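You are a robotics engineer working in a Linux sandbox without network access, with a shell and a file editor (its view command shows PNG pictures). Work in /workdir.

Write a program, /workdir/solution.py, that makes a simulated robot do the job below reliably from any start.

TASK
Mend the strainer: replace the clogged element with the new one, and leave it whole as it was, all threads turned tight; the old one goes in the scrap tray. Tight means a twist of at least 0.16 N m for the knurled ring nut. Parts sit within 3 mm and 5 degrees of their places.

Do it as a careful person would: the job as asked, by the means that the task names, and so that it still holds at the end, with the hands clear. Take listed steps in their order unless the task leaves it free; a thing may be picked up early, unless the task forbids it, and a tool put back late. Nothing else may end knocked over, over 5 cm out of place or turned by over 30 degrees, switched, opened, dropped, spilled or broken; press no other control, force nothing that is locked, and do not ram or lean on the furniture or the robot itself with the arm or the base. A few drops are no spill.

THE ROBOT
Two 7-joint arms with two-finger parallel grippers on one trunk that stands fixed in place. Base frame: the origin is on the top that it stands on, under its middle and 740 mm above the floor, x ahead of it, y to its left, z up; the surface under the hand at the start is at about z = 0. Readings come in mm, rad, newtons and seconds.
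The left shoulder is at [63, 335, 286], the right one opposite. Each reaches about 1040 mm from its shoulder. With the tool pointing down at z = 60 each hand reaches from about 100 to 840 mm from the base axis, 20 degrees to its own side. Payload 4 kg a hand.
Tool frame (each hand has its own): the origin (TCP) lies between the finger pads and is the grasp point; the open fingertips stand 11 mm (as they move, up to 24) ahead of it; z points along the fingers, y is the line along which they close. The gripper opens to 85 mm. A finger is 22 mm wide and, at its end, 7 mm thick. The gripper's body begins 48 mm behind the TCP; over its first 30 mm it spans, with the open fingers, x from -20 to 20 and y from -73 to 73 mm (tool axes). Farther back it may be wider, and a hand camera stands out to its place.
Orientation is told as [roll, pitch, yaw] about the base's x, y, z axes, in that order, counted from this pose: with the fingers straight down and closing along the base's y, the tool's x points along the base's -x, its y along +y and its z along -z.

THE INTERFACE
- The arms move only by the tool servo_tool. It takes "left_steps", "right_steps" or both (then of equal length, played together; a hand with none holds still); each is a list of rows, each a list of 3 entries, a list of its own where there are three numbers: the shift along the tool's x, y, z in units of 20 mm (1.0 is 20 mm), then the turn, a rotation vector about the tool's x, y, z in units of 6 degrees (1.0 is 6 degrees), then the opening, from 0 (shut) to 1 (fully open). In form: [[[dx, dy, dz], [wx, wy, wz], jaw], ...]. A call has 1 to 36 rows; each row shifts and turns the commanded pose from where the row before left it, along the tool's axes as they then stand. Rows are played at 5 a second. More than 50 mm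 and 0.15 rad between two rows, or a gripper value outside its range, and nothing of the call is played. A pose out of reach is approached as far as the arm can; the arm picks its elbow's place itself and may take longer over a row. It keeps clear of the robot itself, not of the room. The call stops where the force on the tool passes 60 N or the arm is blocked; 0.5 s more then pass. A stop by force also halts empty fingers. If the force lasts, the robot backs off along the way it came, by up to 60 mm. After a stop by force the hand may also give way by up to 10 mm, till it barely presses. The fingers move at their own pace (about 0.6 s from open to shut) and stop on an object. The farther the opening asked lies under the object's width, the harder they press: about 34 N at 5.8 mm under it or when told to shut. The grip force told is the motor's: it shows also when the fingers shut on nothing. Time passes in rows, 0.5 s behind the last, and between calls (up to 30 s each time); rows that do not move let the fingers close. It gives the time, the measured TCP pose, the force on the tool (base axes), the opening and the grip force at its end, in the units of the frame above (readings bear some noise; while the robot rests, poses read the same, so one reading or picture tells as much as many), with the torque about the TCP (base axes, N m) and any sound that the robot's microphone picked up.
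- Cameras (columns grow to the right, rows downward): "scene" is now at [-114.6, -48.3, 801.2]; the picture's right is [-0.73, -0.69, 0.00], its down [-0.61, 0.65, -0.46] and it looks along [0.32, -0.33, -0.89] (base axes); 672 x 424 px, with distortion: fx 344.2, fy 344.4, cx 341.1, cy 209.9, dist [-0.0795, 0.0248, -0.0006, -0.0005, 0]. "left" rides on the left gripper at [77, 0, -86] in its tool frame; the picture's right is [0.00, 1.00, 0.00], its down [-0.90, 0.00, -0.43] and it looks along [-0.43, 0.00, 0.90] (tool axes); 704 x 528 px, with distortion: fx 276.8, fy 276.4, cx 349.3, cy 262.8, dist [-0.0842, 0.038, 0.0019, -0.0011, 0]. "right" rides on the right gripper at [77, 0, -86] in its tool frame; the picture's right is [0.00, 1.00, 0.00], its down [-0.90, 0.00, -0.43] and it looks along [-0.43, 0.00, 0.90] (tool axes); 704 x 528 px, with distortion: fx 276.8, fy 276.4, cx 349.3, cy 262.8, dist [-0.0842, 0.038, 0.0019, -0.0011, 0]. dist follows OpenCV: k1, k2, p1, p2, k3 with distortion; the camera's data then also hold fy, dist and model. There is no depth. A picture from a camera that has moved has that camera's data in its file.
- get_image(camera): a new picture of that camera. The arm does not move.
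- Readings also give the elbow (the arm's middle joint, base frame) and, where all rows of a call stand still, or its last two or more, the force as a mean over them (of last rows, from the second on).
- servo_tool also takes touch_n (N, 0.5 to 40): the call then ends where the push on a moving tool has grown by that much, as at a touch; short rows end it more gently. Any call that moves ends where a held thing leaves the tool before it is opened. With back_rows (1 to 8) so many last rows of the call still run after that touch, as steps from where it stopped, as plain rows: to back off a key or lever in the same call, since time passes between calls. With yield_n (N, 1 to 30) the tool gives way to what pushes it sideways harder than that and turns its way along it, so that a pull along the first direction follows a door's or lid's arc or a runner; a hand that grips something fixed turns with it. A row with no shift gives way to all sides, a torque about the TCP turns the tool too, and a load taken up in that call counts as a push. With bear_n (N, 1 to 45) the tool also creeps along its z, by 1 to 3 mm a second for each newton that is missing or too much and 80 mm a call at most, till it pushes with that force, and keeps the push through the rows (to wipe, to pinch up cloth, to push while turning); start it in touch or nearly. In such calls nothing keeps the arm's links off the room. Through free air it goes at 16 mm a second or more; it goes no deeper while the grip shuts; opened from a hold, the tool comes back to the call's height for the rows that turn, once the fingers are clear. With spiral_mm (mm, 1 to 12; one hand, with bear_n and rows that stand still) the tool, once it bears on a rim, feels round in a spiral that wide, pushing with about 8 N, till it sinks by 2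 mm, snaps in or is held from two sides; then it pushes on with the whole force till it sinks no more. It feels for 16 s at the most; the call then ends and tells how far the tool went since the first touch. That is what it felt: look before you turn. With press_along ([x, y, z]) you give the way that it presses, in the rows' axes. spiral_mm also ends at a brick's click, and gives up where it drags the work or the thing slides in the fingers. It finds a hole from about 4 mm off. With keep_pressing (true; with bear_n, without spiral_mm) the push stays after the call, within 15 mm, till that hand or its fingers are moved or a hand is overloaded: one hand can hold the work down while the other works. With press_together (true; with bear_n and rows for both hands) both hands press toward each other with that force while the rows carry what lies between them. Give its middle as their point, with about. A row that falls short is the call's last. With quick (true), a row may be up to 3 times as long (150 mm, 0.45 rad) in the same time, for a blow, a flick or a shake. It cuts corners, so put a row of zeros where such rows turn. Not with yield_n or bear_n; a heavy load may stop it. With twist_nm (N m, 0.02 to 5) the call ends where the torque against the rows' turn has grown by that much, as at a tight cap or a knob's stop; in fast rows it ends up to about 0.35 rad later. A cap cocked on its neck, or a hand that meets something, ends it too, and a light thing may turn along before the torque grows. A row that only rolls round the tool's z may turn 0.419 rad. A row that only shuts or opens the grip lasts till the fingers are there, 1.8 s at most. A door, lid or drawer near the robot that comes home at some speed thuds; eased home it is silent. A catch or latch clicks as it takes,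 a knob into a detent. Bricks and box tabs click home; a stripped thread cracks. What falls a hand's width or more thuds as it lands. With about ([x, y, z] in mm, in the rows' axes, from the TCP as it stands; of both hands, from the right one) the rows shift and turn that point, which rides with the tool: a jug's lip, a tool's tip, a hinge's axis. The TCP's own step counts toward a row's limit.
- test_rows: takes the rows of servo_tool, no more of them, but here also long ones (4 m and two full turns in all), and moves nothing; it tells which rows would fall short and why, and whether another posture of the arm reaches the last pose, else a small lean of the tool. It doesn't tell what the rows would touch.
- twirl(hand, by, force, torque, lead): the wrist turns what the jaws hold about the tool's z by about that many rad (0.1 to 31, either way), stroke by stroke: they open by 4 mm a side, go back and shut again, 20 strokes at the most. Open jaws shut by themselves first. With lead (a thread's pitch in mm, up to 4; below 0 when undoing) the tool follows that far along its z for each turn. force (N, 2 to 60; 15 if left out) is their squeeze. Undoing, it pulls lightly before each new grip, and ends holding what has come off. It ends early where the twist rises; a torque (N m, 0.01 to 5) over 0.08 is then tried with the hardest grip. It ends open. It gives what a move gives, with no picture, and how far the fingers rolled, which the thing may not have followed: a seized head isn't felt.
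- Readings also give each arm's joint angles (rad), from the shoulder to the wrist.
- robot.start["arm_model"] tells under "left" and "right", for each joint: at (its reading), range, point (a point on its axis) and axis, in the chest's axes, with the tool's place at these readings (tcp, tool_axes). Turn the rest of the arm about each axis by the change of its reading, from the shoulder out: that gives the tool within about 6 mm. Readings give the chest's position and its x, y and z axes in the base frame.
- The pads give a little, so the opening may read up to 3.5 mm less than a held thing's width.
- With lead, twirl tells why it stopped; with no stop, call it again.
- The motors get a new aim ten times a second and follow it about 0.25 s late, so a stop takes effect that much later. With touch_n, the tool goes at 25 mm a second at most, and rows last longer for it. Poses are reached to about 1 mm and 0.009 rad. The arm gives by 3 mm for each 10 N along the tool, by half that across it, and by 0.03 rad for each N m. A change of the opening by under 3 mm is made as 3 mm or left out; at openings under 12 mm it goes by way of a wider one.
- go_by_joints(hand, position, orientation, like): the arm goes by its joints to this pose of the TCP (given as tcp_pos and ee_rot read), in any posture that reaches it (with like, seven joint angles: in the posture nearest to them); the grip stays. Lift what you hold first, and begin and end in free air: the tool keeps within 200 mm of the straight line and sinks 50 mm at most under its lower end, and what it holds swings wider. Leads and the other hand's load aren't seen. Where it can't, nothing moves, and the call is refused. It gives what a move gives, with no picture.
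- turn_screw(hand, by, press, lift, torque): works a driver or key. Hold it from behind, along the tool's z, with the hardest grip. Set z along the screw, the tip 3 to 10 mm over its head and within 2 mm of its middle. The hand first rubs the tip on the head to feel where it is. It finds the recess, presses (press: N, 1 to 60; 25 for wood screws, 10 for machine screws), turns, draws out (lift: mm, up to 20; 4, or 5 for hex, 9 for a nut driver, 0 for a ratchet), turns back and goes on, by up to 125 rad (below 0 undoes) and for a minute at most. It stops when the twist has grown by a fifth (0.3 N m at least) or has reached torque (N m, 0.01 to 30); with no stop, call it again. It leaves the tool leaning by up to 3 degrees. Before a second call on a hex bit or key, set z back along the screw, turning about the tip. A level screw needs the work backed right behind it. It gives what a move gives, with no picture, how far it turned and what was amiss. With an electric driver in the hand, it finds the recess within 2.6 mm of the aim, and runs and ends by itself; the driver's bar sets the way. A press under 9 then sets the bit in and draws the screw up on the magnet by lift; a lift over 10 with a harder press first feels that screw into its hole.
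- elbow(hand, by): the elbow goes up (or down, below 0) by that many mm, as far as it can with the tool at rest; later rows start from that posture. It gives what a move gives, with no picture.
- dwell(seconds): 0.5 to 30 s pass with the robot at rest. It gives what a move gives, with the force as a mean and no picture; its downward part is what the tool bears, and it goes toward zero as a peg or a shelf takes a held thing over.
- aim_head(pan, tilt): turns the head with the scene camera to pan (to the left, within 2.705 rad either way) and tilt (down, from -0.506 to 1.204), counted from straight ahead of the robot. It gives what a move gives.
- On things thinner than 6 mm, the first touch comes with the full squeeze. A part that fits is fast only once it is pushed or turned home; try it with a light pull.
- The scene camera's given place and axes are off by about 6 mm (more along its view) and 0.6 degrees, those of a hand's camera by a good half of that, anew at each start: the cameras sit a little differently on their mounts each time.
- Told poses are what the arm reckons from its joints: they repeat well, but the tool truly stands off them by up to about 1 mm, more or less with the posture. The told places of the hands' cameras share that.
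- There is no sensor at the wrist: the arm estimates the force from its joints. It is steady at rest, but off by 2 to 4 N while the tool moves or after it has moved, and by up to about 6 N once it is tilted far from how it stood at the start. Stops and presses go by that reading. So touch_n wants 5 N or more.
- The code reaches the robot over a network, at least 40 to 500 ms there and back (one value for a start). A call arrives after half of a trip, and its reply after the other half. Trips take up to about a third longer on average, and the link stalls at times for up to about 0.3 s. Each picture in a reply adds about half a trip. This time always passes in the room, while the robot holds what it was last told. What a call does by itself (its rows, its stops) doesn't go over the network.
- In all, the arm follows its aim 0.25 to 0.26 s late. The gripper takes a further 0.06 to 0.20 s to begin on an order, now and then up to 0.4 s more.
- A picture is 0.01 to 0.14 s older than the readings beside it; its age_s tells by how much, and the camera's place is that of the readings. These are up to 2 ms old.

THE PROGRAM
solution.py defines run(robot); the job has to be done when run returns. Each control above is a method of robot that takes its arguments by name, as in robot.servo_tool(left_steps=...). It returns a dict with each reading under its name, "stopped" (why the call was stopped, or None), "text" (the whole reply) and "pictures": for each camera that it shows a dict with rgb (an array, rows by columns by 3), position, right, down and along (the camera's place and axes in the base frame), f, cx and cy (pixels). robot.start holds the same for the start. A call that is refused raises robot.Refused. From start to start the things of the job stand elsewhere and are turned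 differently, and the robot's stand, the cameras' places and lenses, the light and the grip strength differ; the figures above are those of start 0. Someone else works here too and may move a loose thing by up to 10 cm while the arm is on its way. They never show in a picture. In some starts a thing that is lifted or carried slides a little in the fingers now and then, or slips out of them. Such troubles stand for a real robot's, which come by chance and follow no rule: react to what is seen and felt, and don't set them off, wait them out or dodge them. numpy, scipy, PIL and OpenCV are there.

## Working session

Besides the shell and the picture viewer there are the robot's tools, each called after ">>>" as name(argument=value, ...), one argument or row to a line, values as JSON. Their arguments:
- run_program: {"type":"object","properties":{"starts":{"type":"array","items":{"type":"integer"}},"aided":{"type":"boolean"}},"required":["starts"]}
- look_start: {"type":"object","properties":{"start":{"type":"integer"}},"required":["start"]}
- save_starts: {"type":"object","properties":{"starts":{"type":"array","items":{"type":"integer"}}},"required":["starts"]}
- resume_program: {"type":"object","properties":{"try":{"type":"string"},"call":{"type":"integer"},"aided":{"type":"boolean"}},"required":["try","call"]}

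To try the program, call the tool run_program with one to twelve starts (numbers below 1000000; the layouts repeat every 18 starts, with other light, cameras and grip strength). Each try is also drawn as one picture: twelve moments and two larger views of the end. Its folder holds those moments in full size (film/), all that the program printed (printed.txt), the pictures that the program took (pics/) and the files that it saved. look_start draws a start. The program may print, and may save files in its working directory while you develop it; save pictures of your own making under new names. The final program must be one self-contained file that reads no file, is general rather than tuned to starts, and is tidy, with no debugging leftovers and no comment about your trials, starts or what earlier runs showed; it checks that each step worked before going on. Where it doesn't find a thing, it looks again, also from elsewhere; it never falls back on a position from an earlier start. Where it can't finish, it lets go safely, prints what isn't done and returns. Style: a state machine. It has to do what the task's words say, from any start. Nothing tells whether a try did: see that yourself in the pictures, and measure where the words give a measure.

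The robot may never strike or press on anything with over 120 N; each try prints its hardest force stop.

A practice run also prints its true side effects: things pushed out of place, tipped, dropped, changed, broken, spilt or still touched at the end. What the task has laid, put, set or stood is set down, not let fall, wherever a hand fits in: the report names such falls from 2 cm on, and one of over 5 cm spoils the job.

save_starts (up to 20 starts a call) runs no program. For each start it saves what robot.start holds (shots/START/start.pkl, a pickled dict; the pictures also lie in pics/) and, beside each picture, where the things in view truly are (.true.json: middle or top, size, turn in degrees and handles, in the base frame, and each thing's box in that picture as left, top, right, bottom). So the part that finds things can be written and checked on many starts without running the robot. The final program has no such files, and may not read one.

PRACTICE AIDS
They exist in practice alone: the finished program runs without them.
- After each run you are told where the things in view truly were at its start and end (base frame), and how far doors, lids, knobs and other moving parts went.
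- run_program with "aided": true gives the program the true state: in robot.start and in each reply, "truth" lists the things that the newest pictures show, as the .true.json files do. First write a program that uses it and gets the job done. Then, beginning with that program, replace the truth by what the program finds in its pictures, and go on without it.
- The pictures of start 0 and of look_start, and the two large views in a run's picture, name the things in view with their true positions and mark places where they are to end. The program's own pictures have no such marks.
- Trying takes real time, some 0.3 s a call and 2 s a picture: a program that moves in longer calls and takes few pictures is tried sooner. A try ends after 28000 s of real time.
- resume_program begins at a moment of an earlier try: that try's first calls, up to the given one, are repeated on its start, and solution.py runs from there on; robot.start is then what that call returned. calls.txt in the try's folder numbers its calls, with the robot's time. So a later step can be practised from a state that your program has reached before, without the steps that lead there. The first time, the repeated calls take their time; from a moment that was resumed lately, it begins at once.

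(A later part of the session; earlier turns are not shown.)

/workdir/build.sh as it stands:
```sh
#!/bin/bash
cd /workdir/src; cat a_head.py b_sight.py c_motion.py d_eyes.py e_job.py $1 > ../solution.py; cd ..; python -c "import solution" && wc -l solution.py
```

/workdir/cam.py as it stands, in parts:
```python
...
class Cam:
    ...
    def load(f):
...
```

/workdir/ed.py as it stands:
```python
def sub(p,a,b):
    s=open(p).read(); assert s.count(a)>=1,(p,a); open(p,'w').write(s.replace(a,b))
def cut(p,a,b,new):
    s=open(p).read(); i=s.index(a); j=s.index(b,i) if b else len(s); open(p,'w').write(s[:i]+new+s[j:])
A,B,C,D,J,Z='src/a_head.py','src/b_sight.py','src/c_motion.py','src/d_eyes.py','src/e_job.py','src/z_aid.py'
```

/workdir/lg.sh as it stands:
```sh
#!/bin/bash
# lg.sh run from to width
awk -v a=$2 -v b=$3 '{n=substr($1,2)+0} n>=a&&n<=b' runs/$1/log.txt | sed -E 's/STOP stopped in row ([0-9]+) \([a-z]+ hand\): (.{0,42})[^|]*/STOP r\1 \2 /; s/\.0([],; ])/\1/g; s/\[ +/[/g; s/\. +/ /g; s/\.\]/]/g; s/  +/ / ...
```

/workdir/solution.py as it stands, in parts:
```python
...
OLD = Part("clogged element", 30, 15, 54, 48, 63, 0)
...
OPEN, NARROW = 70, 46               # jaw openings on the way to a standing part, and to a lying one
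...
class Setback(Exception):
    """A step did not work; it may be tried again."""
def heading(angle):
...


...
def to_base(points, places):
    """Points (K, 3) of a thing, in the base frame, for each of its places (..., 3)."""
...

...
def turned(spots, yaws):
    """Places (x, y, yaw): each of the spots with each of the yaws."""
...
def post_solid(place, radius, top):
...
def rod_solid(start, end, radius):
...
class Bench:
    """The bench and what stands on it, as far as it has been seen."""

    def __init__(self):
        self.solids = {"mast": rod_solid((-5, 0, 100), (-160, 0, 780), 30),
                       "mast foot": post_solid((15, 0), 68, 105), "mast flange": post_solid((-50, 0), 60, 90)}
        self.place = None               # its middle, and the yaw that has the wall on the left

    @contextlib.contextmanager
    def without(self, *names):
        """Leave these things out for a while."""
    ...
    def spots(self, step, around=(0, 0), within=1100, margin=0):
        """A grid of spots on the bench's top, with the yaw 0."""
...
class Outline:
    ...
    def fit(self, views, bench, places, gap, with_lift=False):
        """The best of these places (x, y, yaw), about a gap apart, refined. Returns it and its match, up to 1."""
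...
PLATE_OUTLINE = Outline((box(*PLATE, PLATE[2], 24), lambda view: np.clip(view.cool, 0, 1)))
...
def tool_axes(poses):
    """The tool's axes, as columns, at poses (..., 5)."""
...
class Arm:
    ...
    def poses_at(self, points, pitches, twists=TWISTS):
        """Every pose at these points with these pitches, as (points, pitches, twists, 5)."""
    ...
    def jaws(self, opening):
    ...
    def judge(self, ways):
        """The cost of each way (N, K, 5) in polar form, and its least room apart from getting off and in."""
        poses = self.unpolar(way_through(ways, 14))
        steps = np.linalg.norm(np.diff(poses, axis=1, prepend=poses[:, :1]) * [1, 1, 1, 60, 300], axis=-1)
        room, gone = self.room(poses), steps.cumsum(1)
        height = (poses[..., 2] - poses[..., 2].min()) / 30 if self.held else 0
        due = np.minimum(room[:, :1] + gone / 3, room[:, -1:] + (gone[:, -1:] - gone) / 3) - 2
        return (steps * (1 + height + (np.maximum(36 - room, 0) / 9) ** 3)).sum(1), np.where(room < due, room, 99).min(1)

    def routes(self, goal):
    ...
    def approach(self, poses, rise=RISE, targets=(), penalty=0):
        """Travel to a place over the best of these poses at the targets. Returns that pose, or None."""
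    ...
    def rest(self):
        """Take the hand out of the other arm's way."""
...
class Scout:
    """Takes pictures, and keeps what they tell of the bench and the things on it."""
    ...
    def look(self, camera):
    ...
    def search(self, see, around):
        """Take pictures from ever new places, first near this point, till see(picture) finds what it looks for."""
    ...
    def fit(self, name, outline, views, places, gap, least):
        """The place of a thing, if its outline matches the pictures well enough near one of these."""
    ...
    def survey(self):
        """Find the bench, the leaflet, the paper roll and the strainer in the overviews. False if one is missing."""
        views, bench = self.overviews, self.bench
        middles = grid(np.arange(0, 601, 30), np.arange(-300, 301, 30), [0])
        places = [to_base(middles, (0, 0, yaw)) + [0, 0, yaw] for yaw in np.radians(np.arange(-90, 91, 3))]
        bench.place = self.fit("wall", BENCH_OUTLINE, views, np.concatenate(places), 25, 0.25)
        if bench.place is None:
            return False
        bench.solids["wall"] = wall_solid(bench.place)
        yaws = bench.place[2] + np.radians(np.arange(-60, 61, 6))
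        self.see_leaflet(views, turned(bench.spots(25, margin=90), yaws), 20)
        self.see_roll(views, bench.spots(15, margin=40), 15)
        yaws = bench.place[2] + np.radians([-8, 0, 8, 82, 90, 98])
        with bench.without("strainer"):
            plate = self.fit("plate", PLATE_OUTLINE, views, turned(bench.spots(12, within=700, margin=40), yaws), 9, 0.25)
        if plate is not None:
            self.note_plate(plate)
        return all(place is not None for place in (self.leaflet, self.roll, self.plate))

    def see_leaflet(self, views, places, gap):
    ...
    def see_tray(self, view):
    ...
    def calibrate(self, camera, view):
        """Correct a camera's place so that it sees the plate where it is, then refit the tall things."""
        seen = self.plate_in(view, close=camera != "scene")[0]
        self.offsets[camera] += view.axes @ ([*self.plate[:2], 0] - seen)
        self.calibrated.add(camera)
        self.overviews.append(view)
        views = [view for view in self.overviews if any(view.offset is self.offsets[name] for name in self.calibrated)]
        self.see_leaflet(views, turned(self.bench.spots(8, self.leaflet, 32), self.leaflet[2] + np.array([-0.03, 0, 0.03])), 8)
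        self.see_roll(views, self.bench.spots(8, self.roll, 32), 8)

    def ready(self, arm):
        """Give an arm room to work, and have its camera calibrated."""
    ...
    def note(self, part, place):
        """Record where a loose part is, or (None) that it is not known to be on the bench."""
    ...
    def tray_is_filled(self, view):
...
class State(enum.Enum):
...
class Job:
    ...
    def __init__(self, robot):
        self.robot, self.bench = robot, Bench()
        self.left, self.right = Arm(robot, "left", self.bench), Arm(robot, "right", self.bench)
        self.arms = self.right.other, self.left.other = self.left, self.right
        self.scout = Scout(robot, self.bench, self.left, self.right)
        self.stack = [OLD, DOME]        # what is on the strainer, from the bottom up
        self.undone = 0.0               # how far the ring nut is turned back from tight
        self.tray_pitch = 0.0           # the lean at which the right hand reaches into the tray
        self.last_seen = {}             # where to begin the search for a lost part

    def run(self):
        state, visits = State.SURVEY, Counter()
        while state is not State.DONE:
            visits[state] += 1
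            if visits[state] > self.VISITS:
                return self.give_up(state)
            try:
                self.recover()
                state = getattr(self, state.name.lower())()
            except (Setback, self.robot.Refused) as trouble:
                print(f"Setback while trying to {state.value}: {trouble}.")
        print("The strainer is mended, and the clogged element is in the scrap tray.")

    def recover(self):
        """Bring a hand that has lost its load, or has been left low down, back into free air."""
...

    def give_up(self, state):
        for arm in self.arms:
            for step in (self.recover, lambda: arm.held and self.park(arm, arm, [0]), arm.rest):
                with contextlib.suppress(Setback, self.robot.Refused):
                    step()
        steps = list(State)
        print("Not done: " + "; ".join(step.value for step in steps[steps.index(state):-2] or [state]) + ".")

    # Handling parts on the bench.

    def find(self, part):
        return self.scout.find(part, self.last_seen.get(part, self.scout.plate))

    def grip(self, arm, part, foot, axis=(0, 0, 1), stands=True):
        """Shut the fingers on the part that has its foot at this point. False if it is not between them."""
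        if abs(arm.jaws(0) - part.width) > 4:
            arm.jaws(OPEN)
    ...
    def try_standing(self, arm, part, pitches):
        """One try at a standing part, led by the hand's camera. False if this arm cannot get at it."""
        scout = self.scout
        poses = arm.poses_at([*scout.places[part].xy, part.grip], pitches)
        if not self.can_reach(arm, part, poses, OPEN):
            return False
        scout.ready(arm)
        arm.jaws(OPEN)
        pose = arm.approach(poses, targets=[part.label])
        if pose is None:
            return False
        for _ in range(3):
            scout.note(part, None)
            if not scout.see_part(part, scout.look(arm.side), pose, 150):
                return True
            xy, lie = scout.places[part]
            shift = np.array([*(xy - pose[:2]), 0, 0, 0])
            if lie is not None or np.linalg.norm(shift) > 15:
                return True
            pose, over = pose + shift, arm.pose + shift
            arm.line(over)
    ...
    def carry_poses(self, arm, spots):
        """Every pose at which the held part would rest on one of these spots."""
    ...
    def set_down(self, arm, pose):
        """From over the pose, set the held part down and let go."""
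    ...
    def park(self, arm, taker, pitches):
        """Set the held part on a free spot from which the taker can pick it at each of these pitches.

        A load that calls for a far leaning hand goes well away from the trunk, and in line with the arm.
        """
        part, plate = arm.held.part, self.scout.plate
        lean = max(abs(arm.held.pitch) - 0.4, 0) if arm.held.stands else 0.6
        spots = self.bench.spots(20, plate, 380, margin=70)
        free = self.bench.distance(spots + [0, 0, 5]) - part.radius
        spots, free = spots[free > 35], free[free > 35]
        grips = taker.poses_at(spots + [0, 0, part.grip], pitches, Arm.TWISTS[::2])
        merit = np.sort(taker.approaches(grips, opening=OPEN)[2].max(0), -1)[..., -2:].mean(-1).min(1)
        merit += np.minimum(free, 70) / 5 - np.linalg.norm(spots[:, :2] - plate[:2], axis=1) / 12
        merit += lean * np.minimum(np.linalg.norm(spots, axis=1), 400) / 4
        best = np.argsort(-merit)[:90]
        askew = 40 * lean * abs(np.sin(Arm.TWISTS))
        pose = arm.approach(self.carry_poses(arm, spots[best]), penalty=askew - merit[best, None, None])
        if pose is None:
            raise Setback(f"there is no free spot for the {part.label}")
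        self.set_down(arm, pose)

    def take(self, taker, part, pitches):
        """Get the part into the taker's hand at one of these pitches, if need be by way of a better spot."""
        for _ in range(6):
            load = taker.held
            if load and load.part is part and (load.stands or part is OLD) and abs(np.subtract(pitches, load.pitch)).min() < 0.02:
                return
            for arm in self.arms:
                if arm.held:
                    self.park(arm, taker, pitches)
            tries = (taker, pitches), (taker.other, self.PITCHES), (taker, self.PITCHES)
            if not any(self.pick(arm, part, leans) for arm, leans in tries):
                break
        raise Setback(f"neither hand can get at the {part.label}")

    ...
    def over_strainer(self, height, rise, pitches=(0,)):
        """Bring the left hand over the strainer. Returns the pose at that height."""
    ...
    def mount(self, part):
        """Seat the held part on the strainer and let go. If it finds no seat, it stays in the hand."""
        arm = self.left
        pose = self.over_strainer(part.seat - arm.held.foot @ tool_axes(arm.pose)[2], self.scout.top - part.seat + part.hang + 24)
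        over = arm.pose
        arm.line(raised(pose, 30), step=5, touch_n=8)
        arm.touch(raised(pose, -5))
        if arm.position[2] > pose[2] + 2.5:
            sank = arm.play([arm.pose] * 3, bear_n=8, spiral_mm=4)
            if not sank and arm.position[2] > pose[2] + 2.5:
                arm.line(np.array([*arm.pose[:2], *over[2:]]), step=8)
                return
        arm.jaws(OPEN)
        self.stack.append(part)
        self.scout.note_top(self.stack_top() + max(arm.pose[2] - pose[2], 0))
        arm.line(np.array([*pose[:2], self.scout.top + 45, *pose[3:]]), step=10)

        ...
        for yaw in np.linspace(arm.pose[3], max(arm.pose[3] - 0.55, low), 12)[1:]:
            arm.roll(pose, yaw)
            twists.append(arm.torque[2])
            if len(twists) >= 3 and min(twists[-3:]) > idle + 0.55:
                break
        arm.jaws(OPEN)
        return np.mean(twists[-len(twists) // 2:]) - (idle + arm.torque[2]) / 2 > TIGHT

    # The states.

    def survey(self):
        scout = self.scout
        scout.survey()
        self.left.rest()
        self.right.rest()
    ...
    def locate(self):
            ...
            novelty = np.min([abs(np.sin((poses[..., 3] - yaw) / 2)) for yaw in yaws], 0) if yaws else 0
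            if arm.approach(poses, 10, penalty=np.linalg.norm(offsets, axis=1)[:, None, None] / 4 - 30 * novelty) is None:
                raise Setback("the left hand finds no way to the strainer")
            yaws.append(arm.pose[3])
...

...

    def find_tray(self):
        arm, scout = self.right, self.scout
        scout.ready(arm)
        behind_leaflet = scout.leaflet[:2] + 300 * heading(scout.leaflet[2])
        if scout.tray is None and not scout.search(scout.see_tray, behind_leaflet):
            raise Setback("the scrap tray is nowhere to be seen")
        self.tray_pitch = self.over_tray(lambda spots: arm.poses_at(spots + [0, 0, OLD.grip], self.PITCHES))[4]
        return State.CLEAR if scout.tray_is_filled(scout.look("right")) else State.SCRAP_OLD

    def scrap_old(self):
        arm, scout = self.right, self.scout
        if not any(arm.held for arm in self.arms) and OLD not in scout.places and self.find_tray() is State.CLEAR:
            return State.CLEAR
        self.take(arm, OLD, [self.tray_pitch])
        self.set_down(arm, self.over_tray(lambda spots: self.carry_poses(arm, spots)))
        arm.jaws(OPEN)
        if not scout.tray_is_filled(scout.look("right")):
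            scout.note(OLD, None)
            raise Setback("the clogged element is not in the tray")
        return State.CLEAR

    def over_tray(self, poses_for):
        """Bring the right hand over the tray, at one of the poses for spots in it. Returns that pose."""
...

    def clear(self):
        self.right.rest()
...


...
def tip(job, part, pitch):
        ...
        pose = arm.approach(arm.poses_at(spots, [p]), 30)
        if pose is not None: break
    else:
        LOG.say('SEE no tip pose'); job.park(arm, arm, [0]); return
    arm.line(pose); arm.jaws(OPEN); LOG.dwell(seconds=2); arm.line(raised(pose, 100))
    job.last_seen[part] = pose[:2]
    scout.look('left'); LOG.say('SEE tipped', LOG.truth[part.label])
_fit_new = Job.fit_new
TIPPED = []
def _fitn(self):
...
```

```bash
cd /workdir && cat > /tmp/e1.py <<'EOF'
import sys; sys.path.insert(0,'/workdir')
from ed import *
# wall is far away until the bench has been seen
sub(B,'''        self.solids = {"mast": rod_solid((-5, 0, 100), (-160, 0, 780), 30),
                       "mast foot": post_solid((15, 0), 68, 105), "mast flange": post_solid((-50, 0), 60, 90)}
''','''        self.solids = {"mast": rod_solid((-5, 0, 100), (-160, 0, 780), 30),
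                       "mast foot": post_solid((15, 0), 68, 105), "mast flange": post_solid((-50, 0), 60, 90),
                       "wall": lambda p: np.full(p.shape[:-1], np.inf)}
''')
sub(B,'''    """The bench and what stands on it, as far as it has been seen."""
''','''    """The bench and what stands on it, as far as it has been seen. A solid gives points' distances from it."""
''')
sub(C,'''        return (steps * (1 + height + (np.maximum(36 - room, 0) / 9) ** 3)).sum(1), np.where(room < due, room, 99).min(1)
''','''        closeness = (np.maximum(36 - room, 0) / 9) ** 3
        return (steps * (1 + height + closeness)).sum(1), np.where(room < due, room, 99).min(1)
''')
sub(D,'''        yaws = bench.place[2] + np.radians([-8, 0, 8, 82, 90, 98])
        with bench.without("strainer"):
            plate = self.fit("plate", PLATE_OUTLINE, views, turned(bench.spots(12, within=700, margin=40), yaws), 9, 0.25)
''','''        places = turned(bench.spots(12, within=700, margin=40), bench.place[2] + np.radians([-8, 0, 8, 82, 90, 98]))
        with bench.without("strainer"):
            plate = self.fit("plate", PLATE_OUTLINE, views, places, 9, 0.25)
''')
sub(D,'''        self.see_leaflet(views, turned(self.bench.spots(8, self.leaflet, 32), self.leaflet[2] + np.array([-0.03, 0, 0.03])), 8)
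''','''        yaws = self.leaflet[2] + np.array([-0.03, 0, 0.03])
        self.see_leaflet(views, turned(self.bench.spots(8, self.leaflet, 32), yaws), 8)
''')
sub(J,'''            load = taker.held
            if load and load.part is part and (load.stands or part is OLD) and abs(np.subtract(pitches, load.pitch)).min() < 0.02:
                return
''','''            load = taker.held
            serves = load and load.part is part and (load.stands or part is OLD)
            if serves and abs(np.subtract(pitches, load.pitch)).min() < 0.02:
                return
''')
sub(J,'''        pose = self.over_strainer(part.seat - arm.held.foot @ tool_axes(arm.pose)[2], self.scout.top - part.seat + part.hang + 24)
''','''        height = part.seat - arm.held.foot @ tool_axes(arm.pose)[2]
        pose = self.over_strainer(height, self.scout.top - part.seat + part.hang + 24)
''')
sub(J,'''            if arm.approach(poses, 10, penalty=np.linalg.norm(offsets, axis=1)[:, None, None] / 4 - 30 * novelty) is None:
''','''            off_middle = np.linalg.norm(offsets, axis=1)[:, None, None] / 4
            if arm.approach(poses, 10, penalty=off_middle - 30 * novelty) is None:
''')
sub(J,'''        if pose is None:
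            raise Setback(f"there is no free spot for the {part.label}")
        self.set_down(arm, pose)
''','''        if pose is not None:
            self.set_down(arm, pose)
        elif arm.held.pitch:
            arm.held = arm.held._replace(pitch=0.0, stands=False)
            self.park(arm, taker, pitches)
        else:
            raise Setback(f"there is no free spot for the {part.label}")
''')
sub(J,'''        A load that calls for a far leaning hand goes well away from the trunk, and in line with the arm.
''','''        A load that calls for a far leaning hand goes well away from the trunk, and in line with the arm.
        If there is no room for that anywhere, it is laid down with the hand upright.
''')
cut(J,'    def give_up(self, state):','    # Handling parts','''    def give_up(self, state):
        """Put down whatever is held, take the hands away, and tell what is left to do."""
        for arm in self.arms:
            with contextlib.suppress(*self.troubles):
                self.recover()
            with contextlib.suppress(*self.troubles):
                if arm.held:
                    self.park(arm, arm, [0])
            with contextlib.suppress(*self.troubles):
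                arm.rest()
        steps = list(State)
        print("Not done: " + "; ".join(step.value for step in steps[steps.index(state):-2] or [state]) + ".")

''')
sub(J,'''            except (Setback, self.robot.Refused) as trouble:''','''            except self.troubles as trouble:''')
sub(J,'''        self.scout = Scout(robot, self.bench, self.left, self.right)
''','''        self.scout = Scout(robot, self.bench, self.left, self.right)
        self.troubles = Setback, robot.Refused
''')
cut(J,'    def find_tray(self):','    def clear(self):','''    def find_tray(self):
        scout = self.scout
        scout.ready(self.right)
        behind_leaflet = scout.leaflet[:2] + 300 * heading(scout.leaflet[2])
        if scout.tray is None and not scout.search(scout.see_tray, behind_leaflet):
            raise Setback("the scrap tray is nowhere to be seen")
        return State.CLEAR if self.look_into_tray() else State.SCRAP_OLD

    def scrap_old(self):
        arm, scout = self.right, self.scout
        is_lost = OLD not in scout.places and not any(arm.held for arm in self.arms)
        if is_lost and self.look_into_tray():
            return State.CLEAR
        self.take(arm, OLD, [self.tray_pitch])
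        self.set_down(arm, self.over_tray(lambda spots: self.carry_poses(arm, spots)))
        arm.jaws(OPEN)
        if not scout.tray_is_filled(scout.look("right")):
            scout.note(OLD, None)
            raise Setback("the clogged element is not in the tray")
        return State.CLEAR

''')
sub(J,'''    # The states.
''','''    # Work at the scrap tray.

    def over_tray(self, poses_for):
        """Bring the right hand over the tray, at one of the poses for spots in it. Returns that pose."""
        arm, scout = self.right, self.scout
        arm.other.rest()
        off_middle = np.linalg.norm(self.TRAY_SPOTS[:, :2], axis=1)[:, None, None] / 8
        for _ in range(4):
            tray = scout.tray
            pose = arm.approach(poses_for(to_base(self.TRAY_SPOTS, tray)), penalty=off_middle)
            if pose is None:
                raise Setback("the right hand finds no way to the scrap tray")
            scout.see_tray(scout.look("right"))
            if np.linalg.norm(scout.tray[:2] - tray[:2]) < 8:
                return pose
        raise Setback("the scrap tray is not where it was seen")

    def look_into_tray(self):
        """Learn at which lean the empty right hand reaches into the tray. True if the element is in there."""
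        pose = self.over_tray(lambda spots: self.right.poses_at(spots + [0, 0, OLD.grip], self.PITCHES))
        self.tray_pitch = pose[4]
        return self.scout.tray_is_filled(self.scout.look("right"))

    # The states.
''')
EOF
python /tmp/e1.py && ./build.sh && awk 'length>120{print FILENAME": "FNR": "length}' solution.py; python -m pyflakes solution.py 2>&1 | head; python t_route.py 2>&1 | tail -5; grep -n "start\b" solution.py | grep '#' 
```

```text
1424 solution.py
python3.13: No module named pyflakes
13 goal [ 809.2 -363.6   97.     0.2   -0.2] 73 ['32/30 z114', '38/29 z118', '34/25 z127', '33/27 z121'] 0.9s
14 goal [ 787.3 -249.3   97.     2.8    0.2] 104 ['61/25 z110', '59/30 z113', '70/31 z115', '46/30 z111'] 0.5s
15 goal [ 779.7 -225.4   97.     3.3    0.2] 61 ['36/32 z115', '33/27 z122', '28/27 z138', '30/22 z157'] 1.0s
16 goal [ 793.7 -409.4   97.     3.3    0.2] 32 ['32/27 z116', '32/31 z113', '20/20 z152', '24/13 z175'] 1.3s
17 goal [ 613.6 -415.8   97.     1.5    0. ] 39 ['28/28 z240', '25/23 z281', '25/25 z297', '13/13 z167'] 2.1s
710:        self.offsets = {camera: np.zeros(3) for camera in robot.start["pictures"]}   # errors of the told places
```

>>> run_program(
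  starts=[108,109,110,111,112,113],
)

```text
start 108: the program ran to its end; ended at 674 s after 401 calls; force stops 0; side effects: none; picture: runs/029_start108/film.png
truly, at the start (base frame, mm): new element middle [99.0, -108.0, 27.0], turned -149.0 degrees; clear strainer dome middle [168.0, -185.0, 89.0], turned -45.0 degrees; knurled ring nut middle [168.0, -185.0, 57.0], turned -45.0 degrees; clogged element middle [168.0, -185.0, 90.0], turned -45.0 degrees; scrap top [771.0, -465.0, 4.0], turned 50.0 degrees; shop paper roll middle [508.0, -581.0, 115.0], turned 49.0 degrees; strainer leaflet middle [536.0, -70.0, 133.0], turned -45.0 degrees
truly, at the end (base frame, mm): new element middle [168.0, -185.0, 90.0], turned -142.0 degrees; clear strainer dome middle [168.0, -185.0, 89.0], turned -46.0 degrees; knurled ring nut middle [168.0, -185.0, 57.0], turned 60.0 degrees; clogged element middle [768.0, -463.0, 31.0], turned -87.0 degrees; scrap top [771.0, -465.0, 4.0], turned 50.0 degrees; strainer leaflet middle [536.0, -70.0, 133.0], turned -45.0 degrees
Setback while trying to put the clogged element in the scrap tray: the clogged element has left the right hand.
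The strainer is mended, and the clogged element is in the scrap tray.

start 109: the program ran to its end; ended at 676 s after 372 calls; force stops 0; side effects: none; picture: runs/029_start109/film.png
truly, at the start (base frame, mm): new element middle [205.0, -72.0, 27.0], turned -112.0 degrees; clear strainer dome middle [168.0, -185.0, 89.0], turned -45.0 degrees; knurled ring nut middle [168.0, -185.0, 57.0], turned -45.0 degrees; clogged element middle [168.0, -185.0, 90.0], turned -45.0 degrees; scrap top [839.0, -250.0, 4.0], turned 48.0 degrees; shop paper roll middle [508.0, -581.0, 115.0], turned 49.0 degrees; strainer leaflet middle [491.0, -143.0, 133.0], turned -50.0 degrees
truly, at the end (base frame, mm): new element middle [169.0, -185.0, 90.0], turned -120.0 degrees; clear strainer dome middle [168.0, -186.0, 89.0], turned -45.0 degrees; knurled ring nut middle [168.0, -185.0, 57.0], turned 64.0 degrees; clogged element middle [837.0, -248.0, 31.0], turned -17.0 degrees
The strainer is mended, and the clogged element is in the scrap tray.

start 110: the program ran to its end; ended at 652 s after 398 calls; force stops 0; side effects: none; picture: runs/029_start110/film.png
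truly, at the start (base frame, mm): new element middle [235.0, -380.0, 27.0], turned 130.0 degrees; clear strainer dome middle [168.0, -185.0, 89.0], turned -45.0 degrees; knurled ring nut middle [168.0, -185.0, 57.0], turned -45.0 degrees; clogged element middle [168.0, -185.0, 90.0], turned -45.0 degrees; scrap top [823.0, -286.0, 4.0], turned 63.0 degrees; strainer leaflet middle [531.0, -111.0, 133.0], turned -40.0 degrees; shop paper roll middle [508.0, -581.0, 115.0], turned 49.0 degrees
truly, at the end (base frame, mm): new element middle [168.0, -185.0, 90.0], turned 123.0 degrees; clear strainer dome middle [168.0, -185.0, 89.0], turned -50.0 degrees; knurled ring nut middle [168.0, -185.0, 57.0], turned 62.0 degrees; clogged element middle [816.0, -302.0, 31.0], turned -75.0 degrees
The strainer is mended, and the clogged element is in the scrap tray.

start 111: the program ran to its end; ended at 751 s after 407 calls; force stops 0; side effects: none; picture: runs/029_start111/film.png
truly, at the start (base frame, mm): new element middle [323.0, -349.0, 27.0], turned -159.0 degrees; clear strainer dome middle [204.0, -221.0, 89.0], turned -45.0 degrees; knurled ring nut middle [204.0, -221.0, 57.0], turned -45.0 degrees; clogged element middle [204.0, -221.0, 90.0], turned -45.0 degrees; scrap top [869.0, -346.0, 4.0], turned 57.0 degrees; strainer leaflet middle [492.0, -201.0, 133.0], turned -25.0 degrees; shop paper roll middle [543.0, -616.0, 115.0], turned 49.0 degrees
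truly, at the end (base frame, mm): new element middle [204.0, -221.0, 90.0], turned -156.0 degrees; clear strainer dome middle [204.0, -221.0, 89.0], turned -45.0 degrees; knurled ring nut middle [204.0, -221.0, 57.0], turned 55.0 degrees; clogged element middle [869.0, -346.0, 31.0], turned -168.0 degrees
Setback while trying to fit the new element: the new element has left the left hand.
The strainer is mended, and the clogged element is in the scrap tray.

start 112: the program ran to its end; ended at 705 s after 393 calls; force stops 0; side effects: none; picture: runs/029_start112/film.png
truly, at the start (base frame, mm): new element middle [249.0, -366.0, 27.0], turned -73.0 degrees; clear strainer dome middle [168.0, -256.0, 89.0], turned -45.0 degrees; knurled ring nut middle [168.0, -256.0, 57.0], turned -45.0 degrees; clogged element middle [168.0, -256.0, 90.0], turned -45.0 degrees; scrap top [806.0, -374.0, 4.0], turned 60.0 degrees; strainer leaflet middle [456.0, -190.0, 133.0], turned -26.0 degrees; shop paper roll middle [508.0, -652.0, 115.0], turned 49.0 degrees
truly, at the end (base frame, mm): new element middle [168.0, -256.0, 90.0], turned -28.0 degrees; clear strainer dome middle [168.0, -256.0, 89.0], turned -76.0 degrees; knurled ring nut middle [168.0, -256.0, 57.0], turned 45.0 degrees; clogged element middle [805.0, -375.0, 31.0], turned -102.0 degrees; scrap top [806.0, -374.0, 4.0], turned 60.0 degrees
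Setback while trying to take out the clogged element: the clogged element has left the left hand.
The strainer is mended, and the clogged element is in the scrap tray.

start 113: the program ran to its end; ended at 713 s after 373 calls; force stops 0; side effects: none; picture: runs/029_start113/film.png
truly, at the start (base frame, mm): new element middle [262.0, -330.0, 27.0], turned -68.0 degrees; clear strainer dome middle [168.0, -185.0, 89.0], turned -45.0 degrees; knurled ring nut middle [168.0, -185.0, 57.0], turned -45.0 degrees; clogged element middle [168.0, -185.0, 90.0], turned -45.0 degrees; shop paper roll middle [508.0, -581.0, 115.0], turned 49.0 degrees; strainer leaflet middle [460.0, -83.0, 133.0], turned -62.0 degrees
truly, at the end (base frame, mm): new element middle [169.0, -185.0, 90.0], turned -74.0 degrees; clear strainer dome middle [168.0, -185.0, 89.0], turned -45.0 degrees; knurled ring nut middle [168.0, -185.0, 57.0], turned 61.0 degrees; clogged element middle [858.0, -284.0, 31.0], turned -73.0 degrees; strainer leaflet middle [460.0, -83.0, 133.0], turned -62.0 degrees
The strainer is mended, and the clogged element is in the scrap tray.
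```

```bash
cd /workdir && grep -nE '=====|knu' runs/028_start2/log.txt | sed -E 's/^[0-9]+:(#[0-9]+) \[[0-9]+\].*(knu \[[^]]*\] y-?[0-9]+ t[0-9.]+).*/\1 \2/' | awk '{k=$0; sub(/^#[0-9]+ /,"",k); if(k!=p) print; p=k}' | tr '\n' ';' | sed -E 's/ +/ /g; s/knu //g' | cut -c1-3500; echo; ./lg.sh 028_start2 366 402 150
```

```text
1:#0 [0] ===== SURVEY;#2 [ 168. -185. 57.] y-45 t0;13:#9 [16] ===== LOCATE;37:#31 [60] ===== UNSCREW;#41 [ 168. -185. 57.] y129 t0;#47 [ 168. -185. 58.] y-56 t0;#53 [ 168. -185. 59.] y118 t0;#59 [ 168. -185. 60.] y-67 t0;#65 [ 168. -185. 60.] y107 t0;#71 [ 168. -185. 61.] y-80 t0;#72 [ 168. -185. 61.] y-79 t0;#77 [ 168. -185. 62.] y95 t0;#83 [ 168. -185. 63.] y-91 t0;#86 [ 168. -185. 63.] y-90 t0;#89 [ 168. -185. 63.] y84 t0;#95 [ 168. -185. 64.] y-102 t0;#101 [ 168. -185. 65.] y72 t0;#107 [ 168. -185. 65.] y-114 t0;#108 [ 168. -185. 65.] y-113 t0;#109 [ 168. -185. 65.] y-114 t0;#112 [ 168. -185. 65.] y-113 t0;#113 [ 168. -185. 66.] y61 t0;#114 [ 167. -186. 69.] y61 t0;#115 [ 168. -185. 66.] y60 t0;124:#118 [252] ===== LIFT_DOME;#125 [ 169. -185. 66.] y59 t0;#126 [ 168. -185. 71.] y59 t0;#127 [ 169. -185. 142.] y59 t0;#129 [ 234. -193. 143.] y84 t4;#130 [ 286. -204. 62.] y89 t7;#131 [ 328. -265. 44.] y72 t0;#132 [ 328. -265. 8.] y72 t0;#133 [ 329. -266. 8.] y72 t0;142:#135 [283] ===== PULL_OLD;#143 [ 329. -266. 8.] y72 t0;238:#227 [443] ===== FIT_NEW;#241 [ 329. -266. 8.] y72 t0;297:#283 [551] ===== FIT_DOME;#293 [ 328. -266. 8.] y73 t0;#294 [ 328. -265. 45.] y73 t0;#296 [ 323. -167. 118.] y84 t9;#297 [ 298. -146. 162.] y84 t11;#298 [ 237. -247. 150.] y66 t0;#299 [ 188. -158. 199.] y71 t2;#300 [ 166. -184. 149.] y60 t0;#301 [ 167. -184. 149.] y60 t0;#302 [ 167. -183. 87.] y60 t0;#303 [ 168. -185. 66.] y69 t0;332:#314 [602] ===== TIGHTEN;#324 [ 168.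 -185. 65.] y-106 t0;#328 [ 168. -185. 64.] y80 t0;#332 [ 168. -185. 64.] y-95 t0;#335 [ 168. -185. 64.] y-94 t0;#336 [ 168. -185. 63.] y92 t0;#340 [ 168. -185. 62.] y-83 t0;#343 [ 168. -185. 62.] y-84 t0;#344 [ 168. -185. 61.] y103 t0;#348 [ 168. -185. 61.] y-71 t0;#352 [ 168. -185. 60.] y114 t0;#356 [ 168. -185. 59.] y-60 t0;#360 [ 168. -185. 58.] y126 t0;#364 [ 168. -185. 58.] y-49 t0;#368 [ 168. -185. 57.] y137 t0;#369 [ 168. -185. 57.] y136 t0;#372 [ 168. -185. 57.] y68 t0;424:#404 [800] ===== FIND_TRAY;448:#423 [827] ===== SCRAP_OLD;#435 [ 168. -185. 57.] y68 t0;479:#452 [887] ===== CLEAR;

#366 [739] L as-65 15 [167.9, -186.2, 78.2] [0.002, 0, 1.958] F [-0.3, -0.6, 0.3] Tz -0.06 w 70.4 g 0 q3 0.41 | 
#367 [741] L as-65 1 [168.7, -186.1, 78.7] [0, 0.003, 1.955] F [1.2, -2.8, -0.9] Tz -0.1 w 58 g 15.7 q3 0.41 | 
#368 [745] L as75 15 {'twist_nm': 0.3} [167.9, -184.8, 77.9] [-0.002, 0.001, -1.091] F [-1.1, 3.6, 2.7] Tz 0.02 w 58 g 15.6 q3 -0.398 | new [168 -185 
#369 [746] L as76 1 [167.9, -184.8, 77.9] [-0.002, 0.002, -1.096] F [-1.8, -0.7, -0.7] Tz -0.02 w 70.4 g 0.1 q3 -0.4 | new [168 -185 90] y32 t0; cle [
#370 [750] L as-65 15 [167.8, -185.3, 77.9] [0.004, 0, 1.955] F [-0.9, -1.1, 0.6] Tz -0.04 w 70.4 g 0.1 q3 0.414 | 
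#371 [752] L as-65 1 [168.4, -185.3, 78.7] [0.002, 0, 1.951] F [-1.3, 0.9, 1.5] Tz -0.17 w 57.5 g 17.7 q3 0.414 | 
#372 [757] L as75 15 {'twist_nm': 0.3} [168.3, -185.6, 77] [0.006, -0.004, -1.082] F [-0.1, 2.2, 0.2] Tz 0.17 w 57.5 g 14.6 q3 -0.394 | new [168 -185 
#373 [758] L as75 1 [168.2, -185.8, 77.1] [0.006, -0.003, -1.093] F [-2.2, 0.6, 0] Tz -0.09 w 70.4 g 0.1 q3 -0.396 | 
#374 [760] L as52 4 [167.6, -186.6, 78.6] [-0.002, -0.004, -0.536] F [-0.2, -2.9, -0.3] Tz 0.01 w 70.4 g 0.1 q3 -0.271 | 
#375 [762] L as52 1 [168.3, -185.1, 79] [0.002, -0.003, -0.538] F [0.5, 0.8, 0.9] Tz 0.04 w 57.5 g 26.8 q3 -0.271 | 
#376 [763] L as54 2 [168.5, -185.2, 79] [0.002, -0.004, -0.569] F [-1.6, -0.1, 0.2] Tz 0.55 w 57.5 g 26.9 q3 -0.279 | 
#377 [764] L as56 2 [168.6, -185.3, 79] [0.002, -0.004, -0.619] F [-1.6, 0.2, -0.4] Tz 0.33 w 58 g 26.8 q3 -0.295 | 
#378 [765] L as56 2 [168, -184.8, 79] [0.002, -0.005, -0.675] F [-1.7, -1.6, 0.2] Tz 0.28 w 58 g 26.7 q3 -0.29 | 
#379 [767] L as59 2 [167.8, -184.6, 79] [0.002, -0.005, -0.73] F [-0.2, -0.4, 0.7] Tz 0.16 w 57.5 g 26.5 q3 -0.305 | 
#380 [768] L as61 2 [168.4, -185.2, 79.1] [0.002, -0.003, -0.778] F [-0.1, -0.2, 0.9] Tz 0.02 w 57.5 g 27.5 q3 -0.319 | 
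#381 [769] L as64 2 [168.1, -184.9, 79.1] [0.004, -0.004, -0.821] F [-0.7, 0.3, 0.2] Tz 0.34 w 57.5 g 27.1 q3 -0.332 | 
#382 [770] L as66 2 [168.2, -185, 79.1] [0.004, -0.004, -0.864] F [-0.6, -1.7, -0.8] Tz 0.47 w 58 g 26.8 q3 -0.344 | 
#383 [772] L as69 2 [168.3, -185.1, 79.2] [0.004, -0.005, -0.923] F [-1.6, -0.8, 0.6] Tz 0.35 w 58 g 26.1 q3 -0.363 | 
#384 [773] L as72 2 [168.5, -185.3, 79] [0, 0.003, -0.981] F [-0.8, -0.5, 2.3] Tz -0.11 w 57.5 g 26.5 q3 -0.382 | 
#385 [774] L as75 2 [168.5, -185.3, 79] [0, 0.003, -1.021] F [-2.4, -0.6, 2.1] Tz 0.31 w 57.5 g 26.5 q3 -0.394 | 
#386 [775] L as77 2 [168.7, -186, 79.1] [0, 0.002, -1.066] F [-1.5, -1.4, 0] Tz 0.4 w 57.5 g 26.4 q3 -0.407 | 
#387 [777] L as77 1 [167.8, -185.2, 78.8] [-0.001, 0.002, -1.084] F [-0.3, 0.5, -0.6] Tz -0.06 w 70 g 0.1 q3 -0.41 | 
#387 [777] SEE bears_twist True undone 0.0
#388 [779] L as50 4 [167.7, -185.5, 79.1] [0.002, -0.003, -0.537] F [-0.9, -0.6, -1.1] Tz -0.21 w 70 g 0.1 q3 -0.255 | 
#389 [781] L as50 1 [167.8, -184.9, 78.8] [0.005, -0.002, -0.54] F [-0.6, -1.2, -0.8] Tz -0.23 w 57.5 g 26.9 q3 -0.255 | 
#390 [782] L as52 2 [168.2, -185.1, 78.8] [0.003, -0.003, -0.564] F [-2, -1.7, 0.8] Tz 0.56 w 57.5 g 27 q3 -0.262 | 
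#391 [783] L as54 2 [167.6, -184.7, 78.8] [0.003, -0.001, -0.625] F [-2.3, 0.1, -0.6] Tz 0.31 w 58 g 26.3 q3 -0.279 | 
#392 [785] L as58 2 [168.5, -185.7, 78.8] [0.005, -0.002, -0.676] F [0.4, 0.5, 1.3] Tz 0.31 w 58 g 26.7 q3 -0.295 | 
#393 [786] L as59 2 [167.6, -184.8, 78.9] [0.005, -0.002, -0.726] F [0.1, 0.6, -0.9] Tz 0.09 w 57.5 g 26.6 q3 -0.309 | 
#394 [787] L as62 2 [168.4, -185.6, 79] [0.007, 0, -0.773] F [0.9, 1.7, 0.3] Tz 0.2 w 57.5 g 26.9 q3 -0.323 | 
#395 [788] L as64 2 [168, -184.8, 79.2] [0.002, -0.002, -0.818] F [-1, 0.1, -0.3] Tz 0.41 w 57.5 g 26.3 q3 -0.339 | 
#396 [790] L as67 2 [168.5, -185.7, 79] [0.003, 0, -0.871] F [0.6, 1.8, 1.2] Tz 0.38 w 58 g 26.7 q3 -0.353 | 
#397 [791] L as70 2 [168.2, -185.4, 79] [0.003, -0.004, -0.921] F [0.5, 1.7, 3] Tz 0.23 w 58 g 25.8 q3 -0.367 | 
#398 [792] L as73 2 [167.9, -185, 79.2] [0.004, -0.001, -0.977] F [0.3, 0.3, 0.9] Tz 0.21 w 58 g 26.9 q3 -0.382 | 
#399 [793] L as75 2 [168.5, -185.6, 79.2] [0.005, -0.002, -1.023] F [0.1, 0.3, 0.4] Tz 0.27 w 57.5 g 27 q3 -0.394 | 
#400 [794] L as77 2 [168.2, -185.1, 79.2] [0.005, -0.002, -1.066] F [-2, -0.1, 1.6] Tz 0.5 w 57.5 g 26.5 q3 -0.407 | 
#401 [796] L as77 1 [167.9, -185.9, 78.3] [0.005, -0.002, -1.084] F [-0.9, -0.6, 0] Tz 0.01 w 70 g 0.1 q3 -0.41 | 
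#401 [796] SEE bears_twist True undone 0.0
#402 [797] L as77 1 [167.9, -185.8, 78.4] [0.005, -0.002, -1.086] F [-0.9, -0.6, 0] Tz 0.01 w 70 g 0.1 q3 -0.41 | 
```

```bash
cd /workdir && md5sum solution.py runs/029_start108/solution.py && ls runs | tail -8
```

```text
035055795309ee6da800e57f264d9df5  solution.py
035055795309ee6da800e57f264d9df5  runs/029_start108/solution.py
028_start2
028_start3
029_start108
029_start109
029_start110
029_start111
029_start112
029_start113
```

>>> run_program(
  starts=[114,115,116,117,118,119],
)

```text
start 114: the program ran to its end; ended at 796 s after 439 calls; force stops 0; side effects: none; picture: runs/030_start114/film.png
truly, at the start (base frame, mm): new element middle [393.0, -430.0, 27.0], turned 164.0 degrees; clear strainer dome middle [133.0, -221.0, 89.0], turned -45.0 degrees; knurled ring nut middle [133.0, -221.0, 57.0], turned -45.0 degrees; clogged element middle [133.0, -221.0, 90.0], turned -45.0 degrees; scrap top [678.0, -371.0, 4.0], turned 65.0 degrees; shop paper roll middle [473.0, -616.0, 115.0], turned 49.0 degrees; strainer leaflet middle [396.0, -86.0, 133.0], turned -63.0 degrees; scrap tray middle [678.0, -371.0, 15.0], turned 65.0 degrees
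truly, at the end (base frame, mm): new element middle [133.0, -221.0, 90.0], turned -114.0 degrees; clear strainer dome middle [133.0, -221.0, 89.0], turned -53.0 degrees; knurled ring nut middle [133.0, -221.0, 57.0], turned 122.0 degrees; clogged element middle [676.0, -371.0, 31.0], turned -84.0 degrees; scrap top [678.0, -371.0, 4.0], turned 65.0 degrees; strainer leaflet middle [396.0, -86.0, 133.0], turned -63.0 degrees
Setback while trying to put the clogged element in the scrap tray: the clogged element has left the right hand.
The strainer is mended, and the clogged element is in the scrap tray.

start 115: the program ran to its end; ended at 827 s after 466 calls; force stops 0; side effects: none; picture: runs/030_start115/film.png
truly, at the start (base frame, mm): new element middle [349.0, -245.0, 27.0], turned 20.0 degrees; clear strainer dome middle [168.0, -185.0, 89.0], turned -45.0 degrees; knurled ring nut middle [168.0, -185.0, 57.0], turned -45.0 degrees; clogged element middle [168.0, -185.0, 90.0], turned -45.0 degrees; scrap top [820.0, -388.0, 4.0], turned 51.0 degrees; shop paper roll middle [508.0, -581.0, 115.0], turned 49.0 degrees; strainer leaflet middle [545.0, -184.0, 133.0], turned -40.0 degrees
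truly, at the end (base frame, mm): new element middle [168.0, -185.0, 90.0], turned 6.0 degrees; clear strainer dome middle [168.0, -185.0, 89.0], turned -44.0 degrees; knurled ring nut middle [168.0, -185.0, 57.0], turned 53.0 degrees; clogged element middle [819.0, -388.0, 31.0], turned -100.0 degrees; scrap top [820.0, -388.0, 4.0], turned 51.0 degrees
The strainer is mended, and the clogged element is in the scrap tray.

start 116: the program ran to its end; ended at 632 s after 375 calls; force stops 0; side effects: none; picture: runs/030_start116/film.png
truly, at the start (base frame, mm): new element middle [49.0, -216.0, 27.0], turned -174.0 degrees; clear strainer dome middle [98.0, -115.0, 89.0], turned -45.0 degrees; knurled ring nut middle [98.0, -115.0, 57.0], turned -45.0 degrees; clogged element middle [98.0, -115.0, 90.0], turned -45.0 degrees; scrap top [771.0, -254.0, 4.0], turned 38.0 degrees; strainer leaflet middle [433.0, -131.0, 133.0], turned -56.0 degrees; shop paper roll middle [437.0, -510.0, 115.0], turned 49.0 degrees
truly, at the end (base frame, mm): new element middle [98.0, -114.0, 90.0], turned -168.0 degrees; clear strainer dome middle [98.0, -114.0, 89.0], turned -54.0 degrees; knurled ring nut middle [98.0, -115.0, 57.0], turned -133.0 degrees; clogged element middle [158.0, 45.0, 27.0], turned -56.0 degrees; strainer leaflet middle [433.0, -131.0, 133.0], turned -56.0 degrees
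Setback while trying to take off the dome and the ring nut: the dome has left the left hand.
Setback while trying to find the scrap tray: the strainer's plate is not to be made out.
Setback while trying to find the scrap tray: the strainer's plate is not to be made out.
Setback while trying to find the scrap tray: the strainer's plate is not to be made out.
Setback while trying to find the scrap tray: the strainer's plate is not to be made out.
Setback while trying to find the scrap tray: the strainer's plate is not to be made out.
Setback while trying to find the scrap tray: the strainer's plate is not to be made out.
Setback while trying to find the scrap tray: the strainer's plate is not to be made out.
Not done: find the scrap tray; put the clogged element in the scrap tray.

start 117: the program ran to its end; ended at 791 s after 444 calls; force stops 0; side effects: none; picture: runs/030_start117/film.png
truly, at the start (base frame, mm): new element middle [311.0, -408.0, 27.0], turned -66.0 degrees; clear strainer dome middle [168.0, -256.0, 89.0], turned -45.0 degrees; knurled ring nut middle [168.0, -256.0, 57.0], turned -45.0 degrees; clogged element middle [168.0, -256.0, 90.0], turned -45.0 degrees; scrap top [845.0, -404.0, 4.0], turned 69.0 degrees; shop paper roll middle [508.0, -652.0, 115.0], turned 49.0 degrees; strainer leaflet middle [480.0, -284.0, 133.0], turned -38.0 degrees
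truly, at the end (base frame, mm): new element middle [169.0, -256.0, 90.0], turned -7.0 degrees; clear strainer dome middle [168.0, -256.0, 89.0], turned -45.0 degrees; knurled ring nut middle [168.0, -256.0, 57.0], turned 61.0 degrees; clogged element middle [845.0, -403.0, 31.0], turned 133.0 degrees
The strainer is mended, and the clogged element is in the scrap tray.

start 118: the program ran to its end; ended at 609 s after 350 calls; force stops 0; side effects: none; picture: runs/030_start118/film.png
truly, at the start (base frame, mm): new element middle [184.0, -173.0, 27.0], turned -89.0 degrees; clear strainer dome middle [62.0, -150.0, 89.0], turned -45.0 degrees; knurled ring nut middle [62.0, -150.0, 57.0], turned -45.0 degrees; clogged element middle [62.0, -150.0, 90.0], turned -45.0 degrees; scrap top [708.0, -216.0, 4.0], turned 59.0 degrees; shop paper roll middle [402.0, -546.0, 115.0], turned 49.0 degrees; strainer leaflet middle [404.0, -68.0, 133.0], turned -60.0 degrees; scrap tray middle [708.0, -216.0, 15.0], turned 59.0 degrees
truly, at the end (base frame, mm): new element middle [62.0, -150.0, 90.0], turned -102.0 degrees; clear strainer dome middle [62.0, -150.0, 89.0], turned -45.0 degrees; knurled ring nut middle [62.0, -150.0, 57.0], turned 55.0 degrees; clogged element middle [706.0, -216.0, 31.0], turned -84.0 degrees; strainer leaflet middle [404.0, -68.0, 133.0], turned -60.0 degrees
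The strainer is mended, and the clogged element is in the scrap tray.

start 119: the program ran to its end; ended at 703 s after 414 calls; force stops 0; side effects: none; picture: runs/030_start119/film.png
truly, at the start (base frame, mm): new element middle [229.0, -333.0, 27.0], turned 158.0 degrees; clear strainer dome middle [98.0, -185.0, 89.0], turned -45.0 degrees; knurled ring nut middle [98.0, -185.0, 57.0], turned -45.0 degrees; clogged element middle [98.0, -185.0, 90.0], turned -45.0 degrees; shop paper roll middle [437.0, -581.0, 115.0], turned 49.0 degrees; strainer leaflet middle [410.0, -82.0, 133.0], turned -39.0 degrees
truly, at the end (base frame, mm): new element middle [98.0, -185.0, 90.0], turned 148.0 degrees; clear strainer dome middle [98.0, -185.0, 89.0], turned -44.0 degrees; knurled ring nut middle [98.0, -185.0, 57.0], turned 28.0 degrees; clogged element middle [705.0, -239.0, 31.0], turned -107.0 degrees; strainer leaflet middle [410.0, -82.0, 133.0], turned -39.0 degrees
Setback while trying to take out the clogged element: the clogged element has left the left hand.
The strainer is mended, and the clogged element is in the scrap tray.
```

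```bash
cd /workdir && ls runs/030_start116/pics | grep png | tail -14; tail -40 runs/030_start116/calls.txt | cut -c1-140; cat cam.py data.py 2>/dev/null | head -60
```

```text
195_scene.png
213_scene.png
220_left.png
223_left.png
245_scene.png
250_left.png
253_left.png
394_right.png
397_right.png
400_right.png
403_right.png
406_right.png
409_right.png
412_right.png
336 585.9 s servo_tool
337 587.1 s servo_tool
338 589.0 s servo_tool
339 589.2 s test_rows
340 591.2 s servo_tool
341 593.2 s servo_tool
342 593.5 s test_rows
343 595.7 s servo_tool
344 598.0 s servo_tool
345 599.8 s servo_tool
346 601.7 s servo_tool
347 603.5 s servo_tool
348 605.4 s servo_tool
349 607.2 s servo_tool
350 607.4 s get_image
351 608.0 s test_rows
352 608.9 s servo_tool
353 609.1 s get_image
354 609.7 s test_rows
355 610.5 s servo_tool
356 610.7 s get_image
357 611.3 s test_rows
358 612.2 s servo_tool
359 612.3 s get_image
360 613.0 s test_rows
361 613.8 s servo_tool
362 614.0 s get_image
363 614.6 s test_rows
364 615.5 s servo_tool
365 615.7 s get_image
366 616.2 s test_rows
367 617.1 s servo_tool
368 617.3 s get_image
369 617.8 s test_rows
370 620.1 s servo_tool
371 622.3 s servo_tool
372 625.1 s servo_tool
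373 627.0 s servo_tool
374 628.8 s servo_tool
375 631.4 s servo_tool
import json, numpy as np, cv2
from PIL import Image
np.set_printoptions(precision=1, suppress=True, linewidth=160)
class Cam:
    def __init__(s, d, rgb=None):
        s.p=np.array(d['position'],float); R=np.array([d['right'],d['down'],d['along']],float)
        u,_,vt=np.linalg.svd(R); s.R=u@vt
        s.K=np.array([[d['f'],0,d['cx']],[0,d['fy'],d['cy']],[0,0,1.]]); s.D=np.array(d['dist'],float); s.rgb=rgb if rgb is not None else d.get('rgb')
    @staticmethod
    def load(f):
        return Cam(json.load(open(f[:-4]+'.json')), np.array(Image.open(f).convert('RGB')))
    def proj(s,P):
        P=np.asarray(P,float).reshape(-1,3); q=(P-s.p)@s.R.T
        return cv2.projectPoints(q,np.zeros(3),np.zeros(3),s.K,s.D)[0].reshape(-1,2)
    def ray(s,uv):
        n=cv2.undistortPoints(np.asarray(uv,float).reshape(-1,1,2),s.K,s.D).reshape(-1,2)
        return np.c_[n,np.ones(len(n))]@s.R
    def plane(s,uv,z=0):
        d=s.ray(uv); return s.p+d*((z-s.p[2])/d[:,2])[:,None]
    def ortho(s,x0,x1,y0,y1,z=0,res=2):
        xs=np.arange(x1,x0,-res); ys=np.arange(y1,y0,-res)
        X,Y=np.meshgrid(xs,ys,indexing='ij'); P=np.stack([X,Y,np.full(X.shape,z)],-1).reshape(-1,3)
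        q=(P-s.p)@s.R.T; ok=(q[:,2]>1)&(np.hypot(q[:,0],q[:,1])<1.8*q[:,2])
        uv=s.proj(P); uv[~ok]=-10
        uv=uv.reshape(*X.shape,2).astype(np.float32)
        return cv2.remap(s.rgb,uv[...,0],uv[...,1],cv2.INTER_LINEAR)
def tri(*pairs):
    A=np.zeros((3,3));b=np.zeros(3)
    for c,uv in pairs:
        d=c.ray(uv)[0]; d/=np.linalg.norm(d); M=np.eye(3)-np.outer(d,d); A+=M;b+=M@c.p
    return np.linalg.solve(A,b)
def grid(im,x0,x1,y0,y1,res,step=100):
    im=im.copy()
    for x in range(int(np.ceil(x0/step))*step,int(x1),step):
        r=int((x1-x)/res); cv2.line(im,(0,r),(im.shape[1],r),(0,255,255),1); cv2.putText(im,str(x),(2,r-2),0,0.4,(255,255,0))
    for y in range(int(np.ceil(y0/step))*step,int(y1),step):
        c=int((y1-y)/res); cv2.line(im,(c,0),(c,im.shape[0]),(0,255,255),1); cv2.putText(im,str(y),(c+2,12),0,0.4,(255,255,0))
    return im
import glob,json,pickle,os,numpy as np
from PIL import Image
def picture(f):
    d=json.load(open(f[:-4]+'.json')); d['rgb']=np.array(Image.open(f).convert('RGB')); return d
def run_views(d):
    if not os.path.exists(d+'/views.pkl'): return []
    V=pickle.load(open(d+'/views.pkl','rb')); F=sorted((f for f in glob.glob(d+'/pics/*.png') if not os.path.basename(f).startswith('000_')),key=lambda f:int(os.path.basename(f).split('_')[0]))
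    assert len(V)==len(F),(d,len(V),len(F))
    for v,f in zip(V,F): v['file']=f; assert v['camera'] in f
    return V
def shot(s):
    st=pickle.load(open(f'/workdir/shots/{s}/start.pkl','rb')); T={}; per={}
    for f in glob.glob(f'/workdir/shots/{s}/pics/*.true.json'):
        d=json.load(open(f)); d=d if isinstance(d,list) else d['things']
        per[os.path.basename(f).split('_')[1].split('.')[0]]={t['name']:t for t in d}
        for t in d: T[t['name']]=t
    return st,T,per
```

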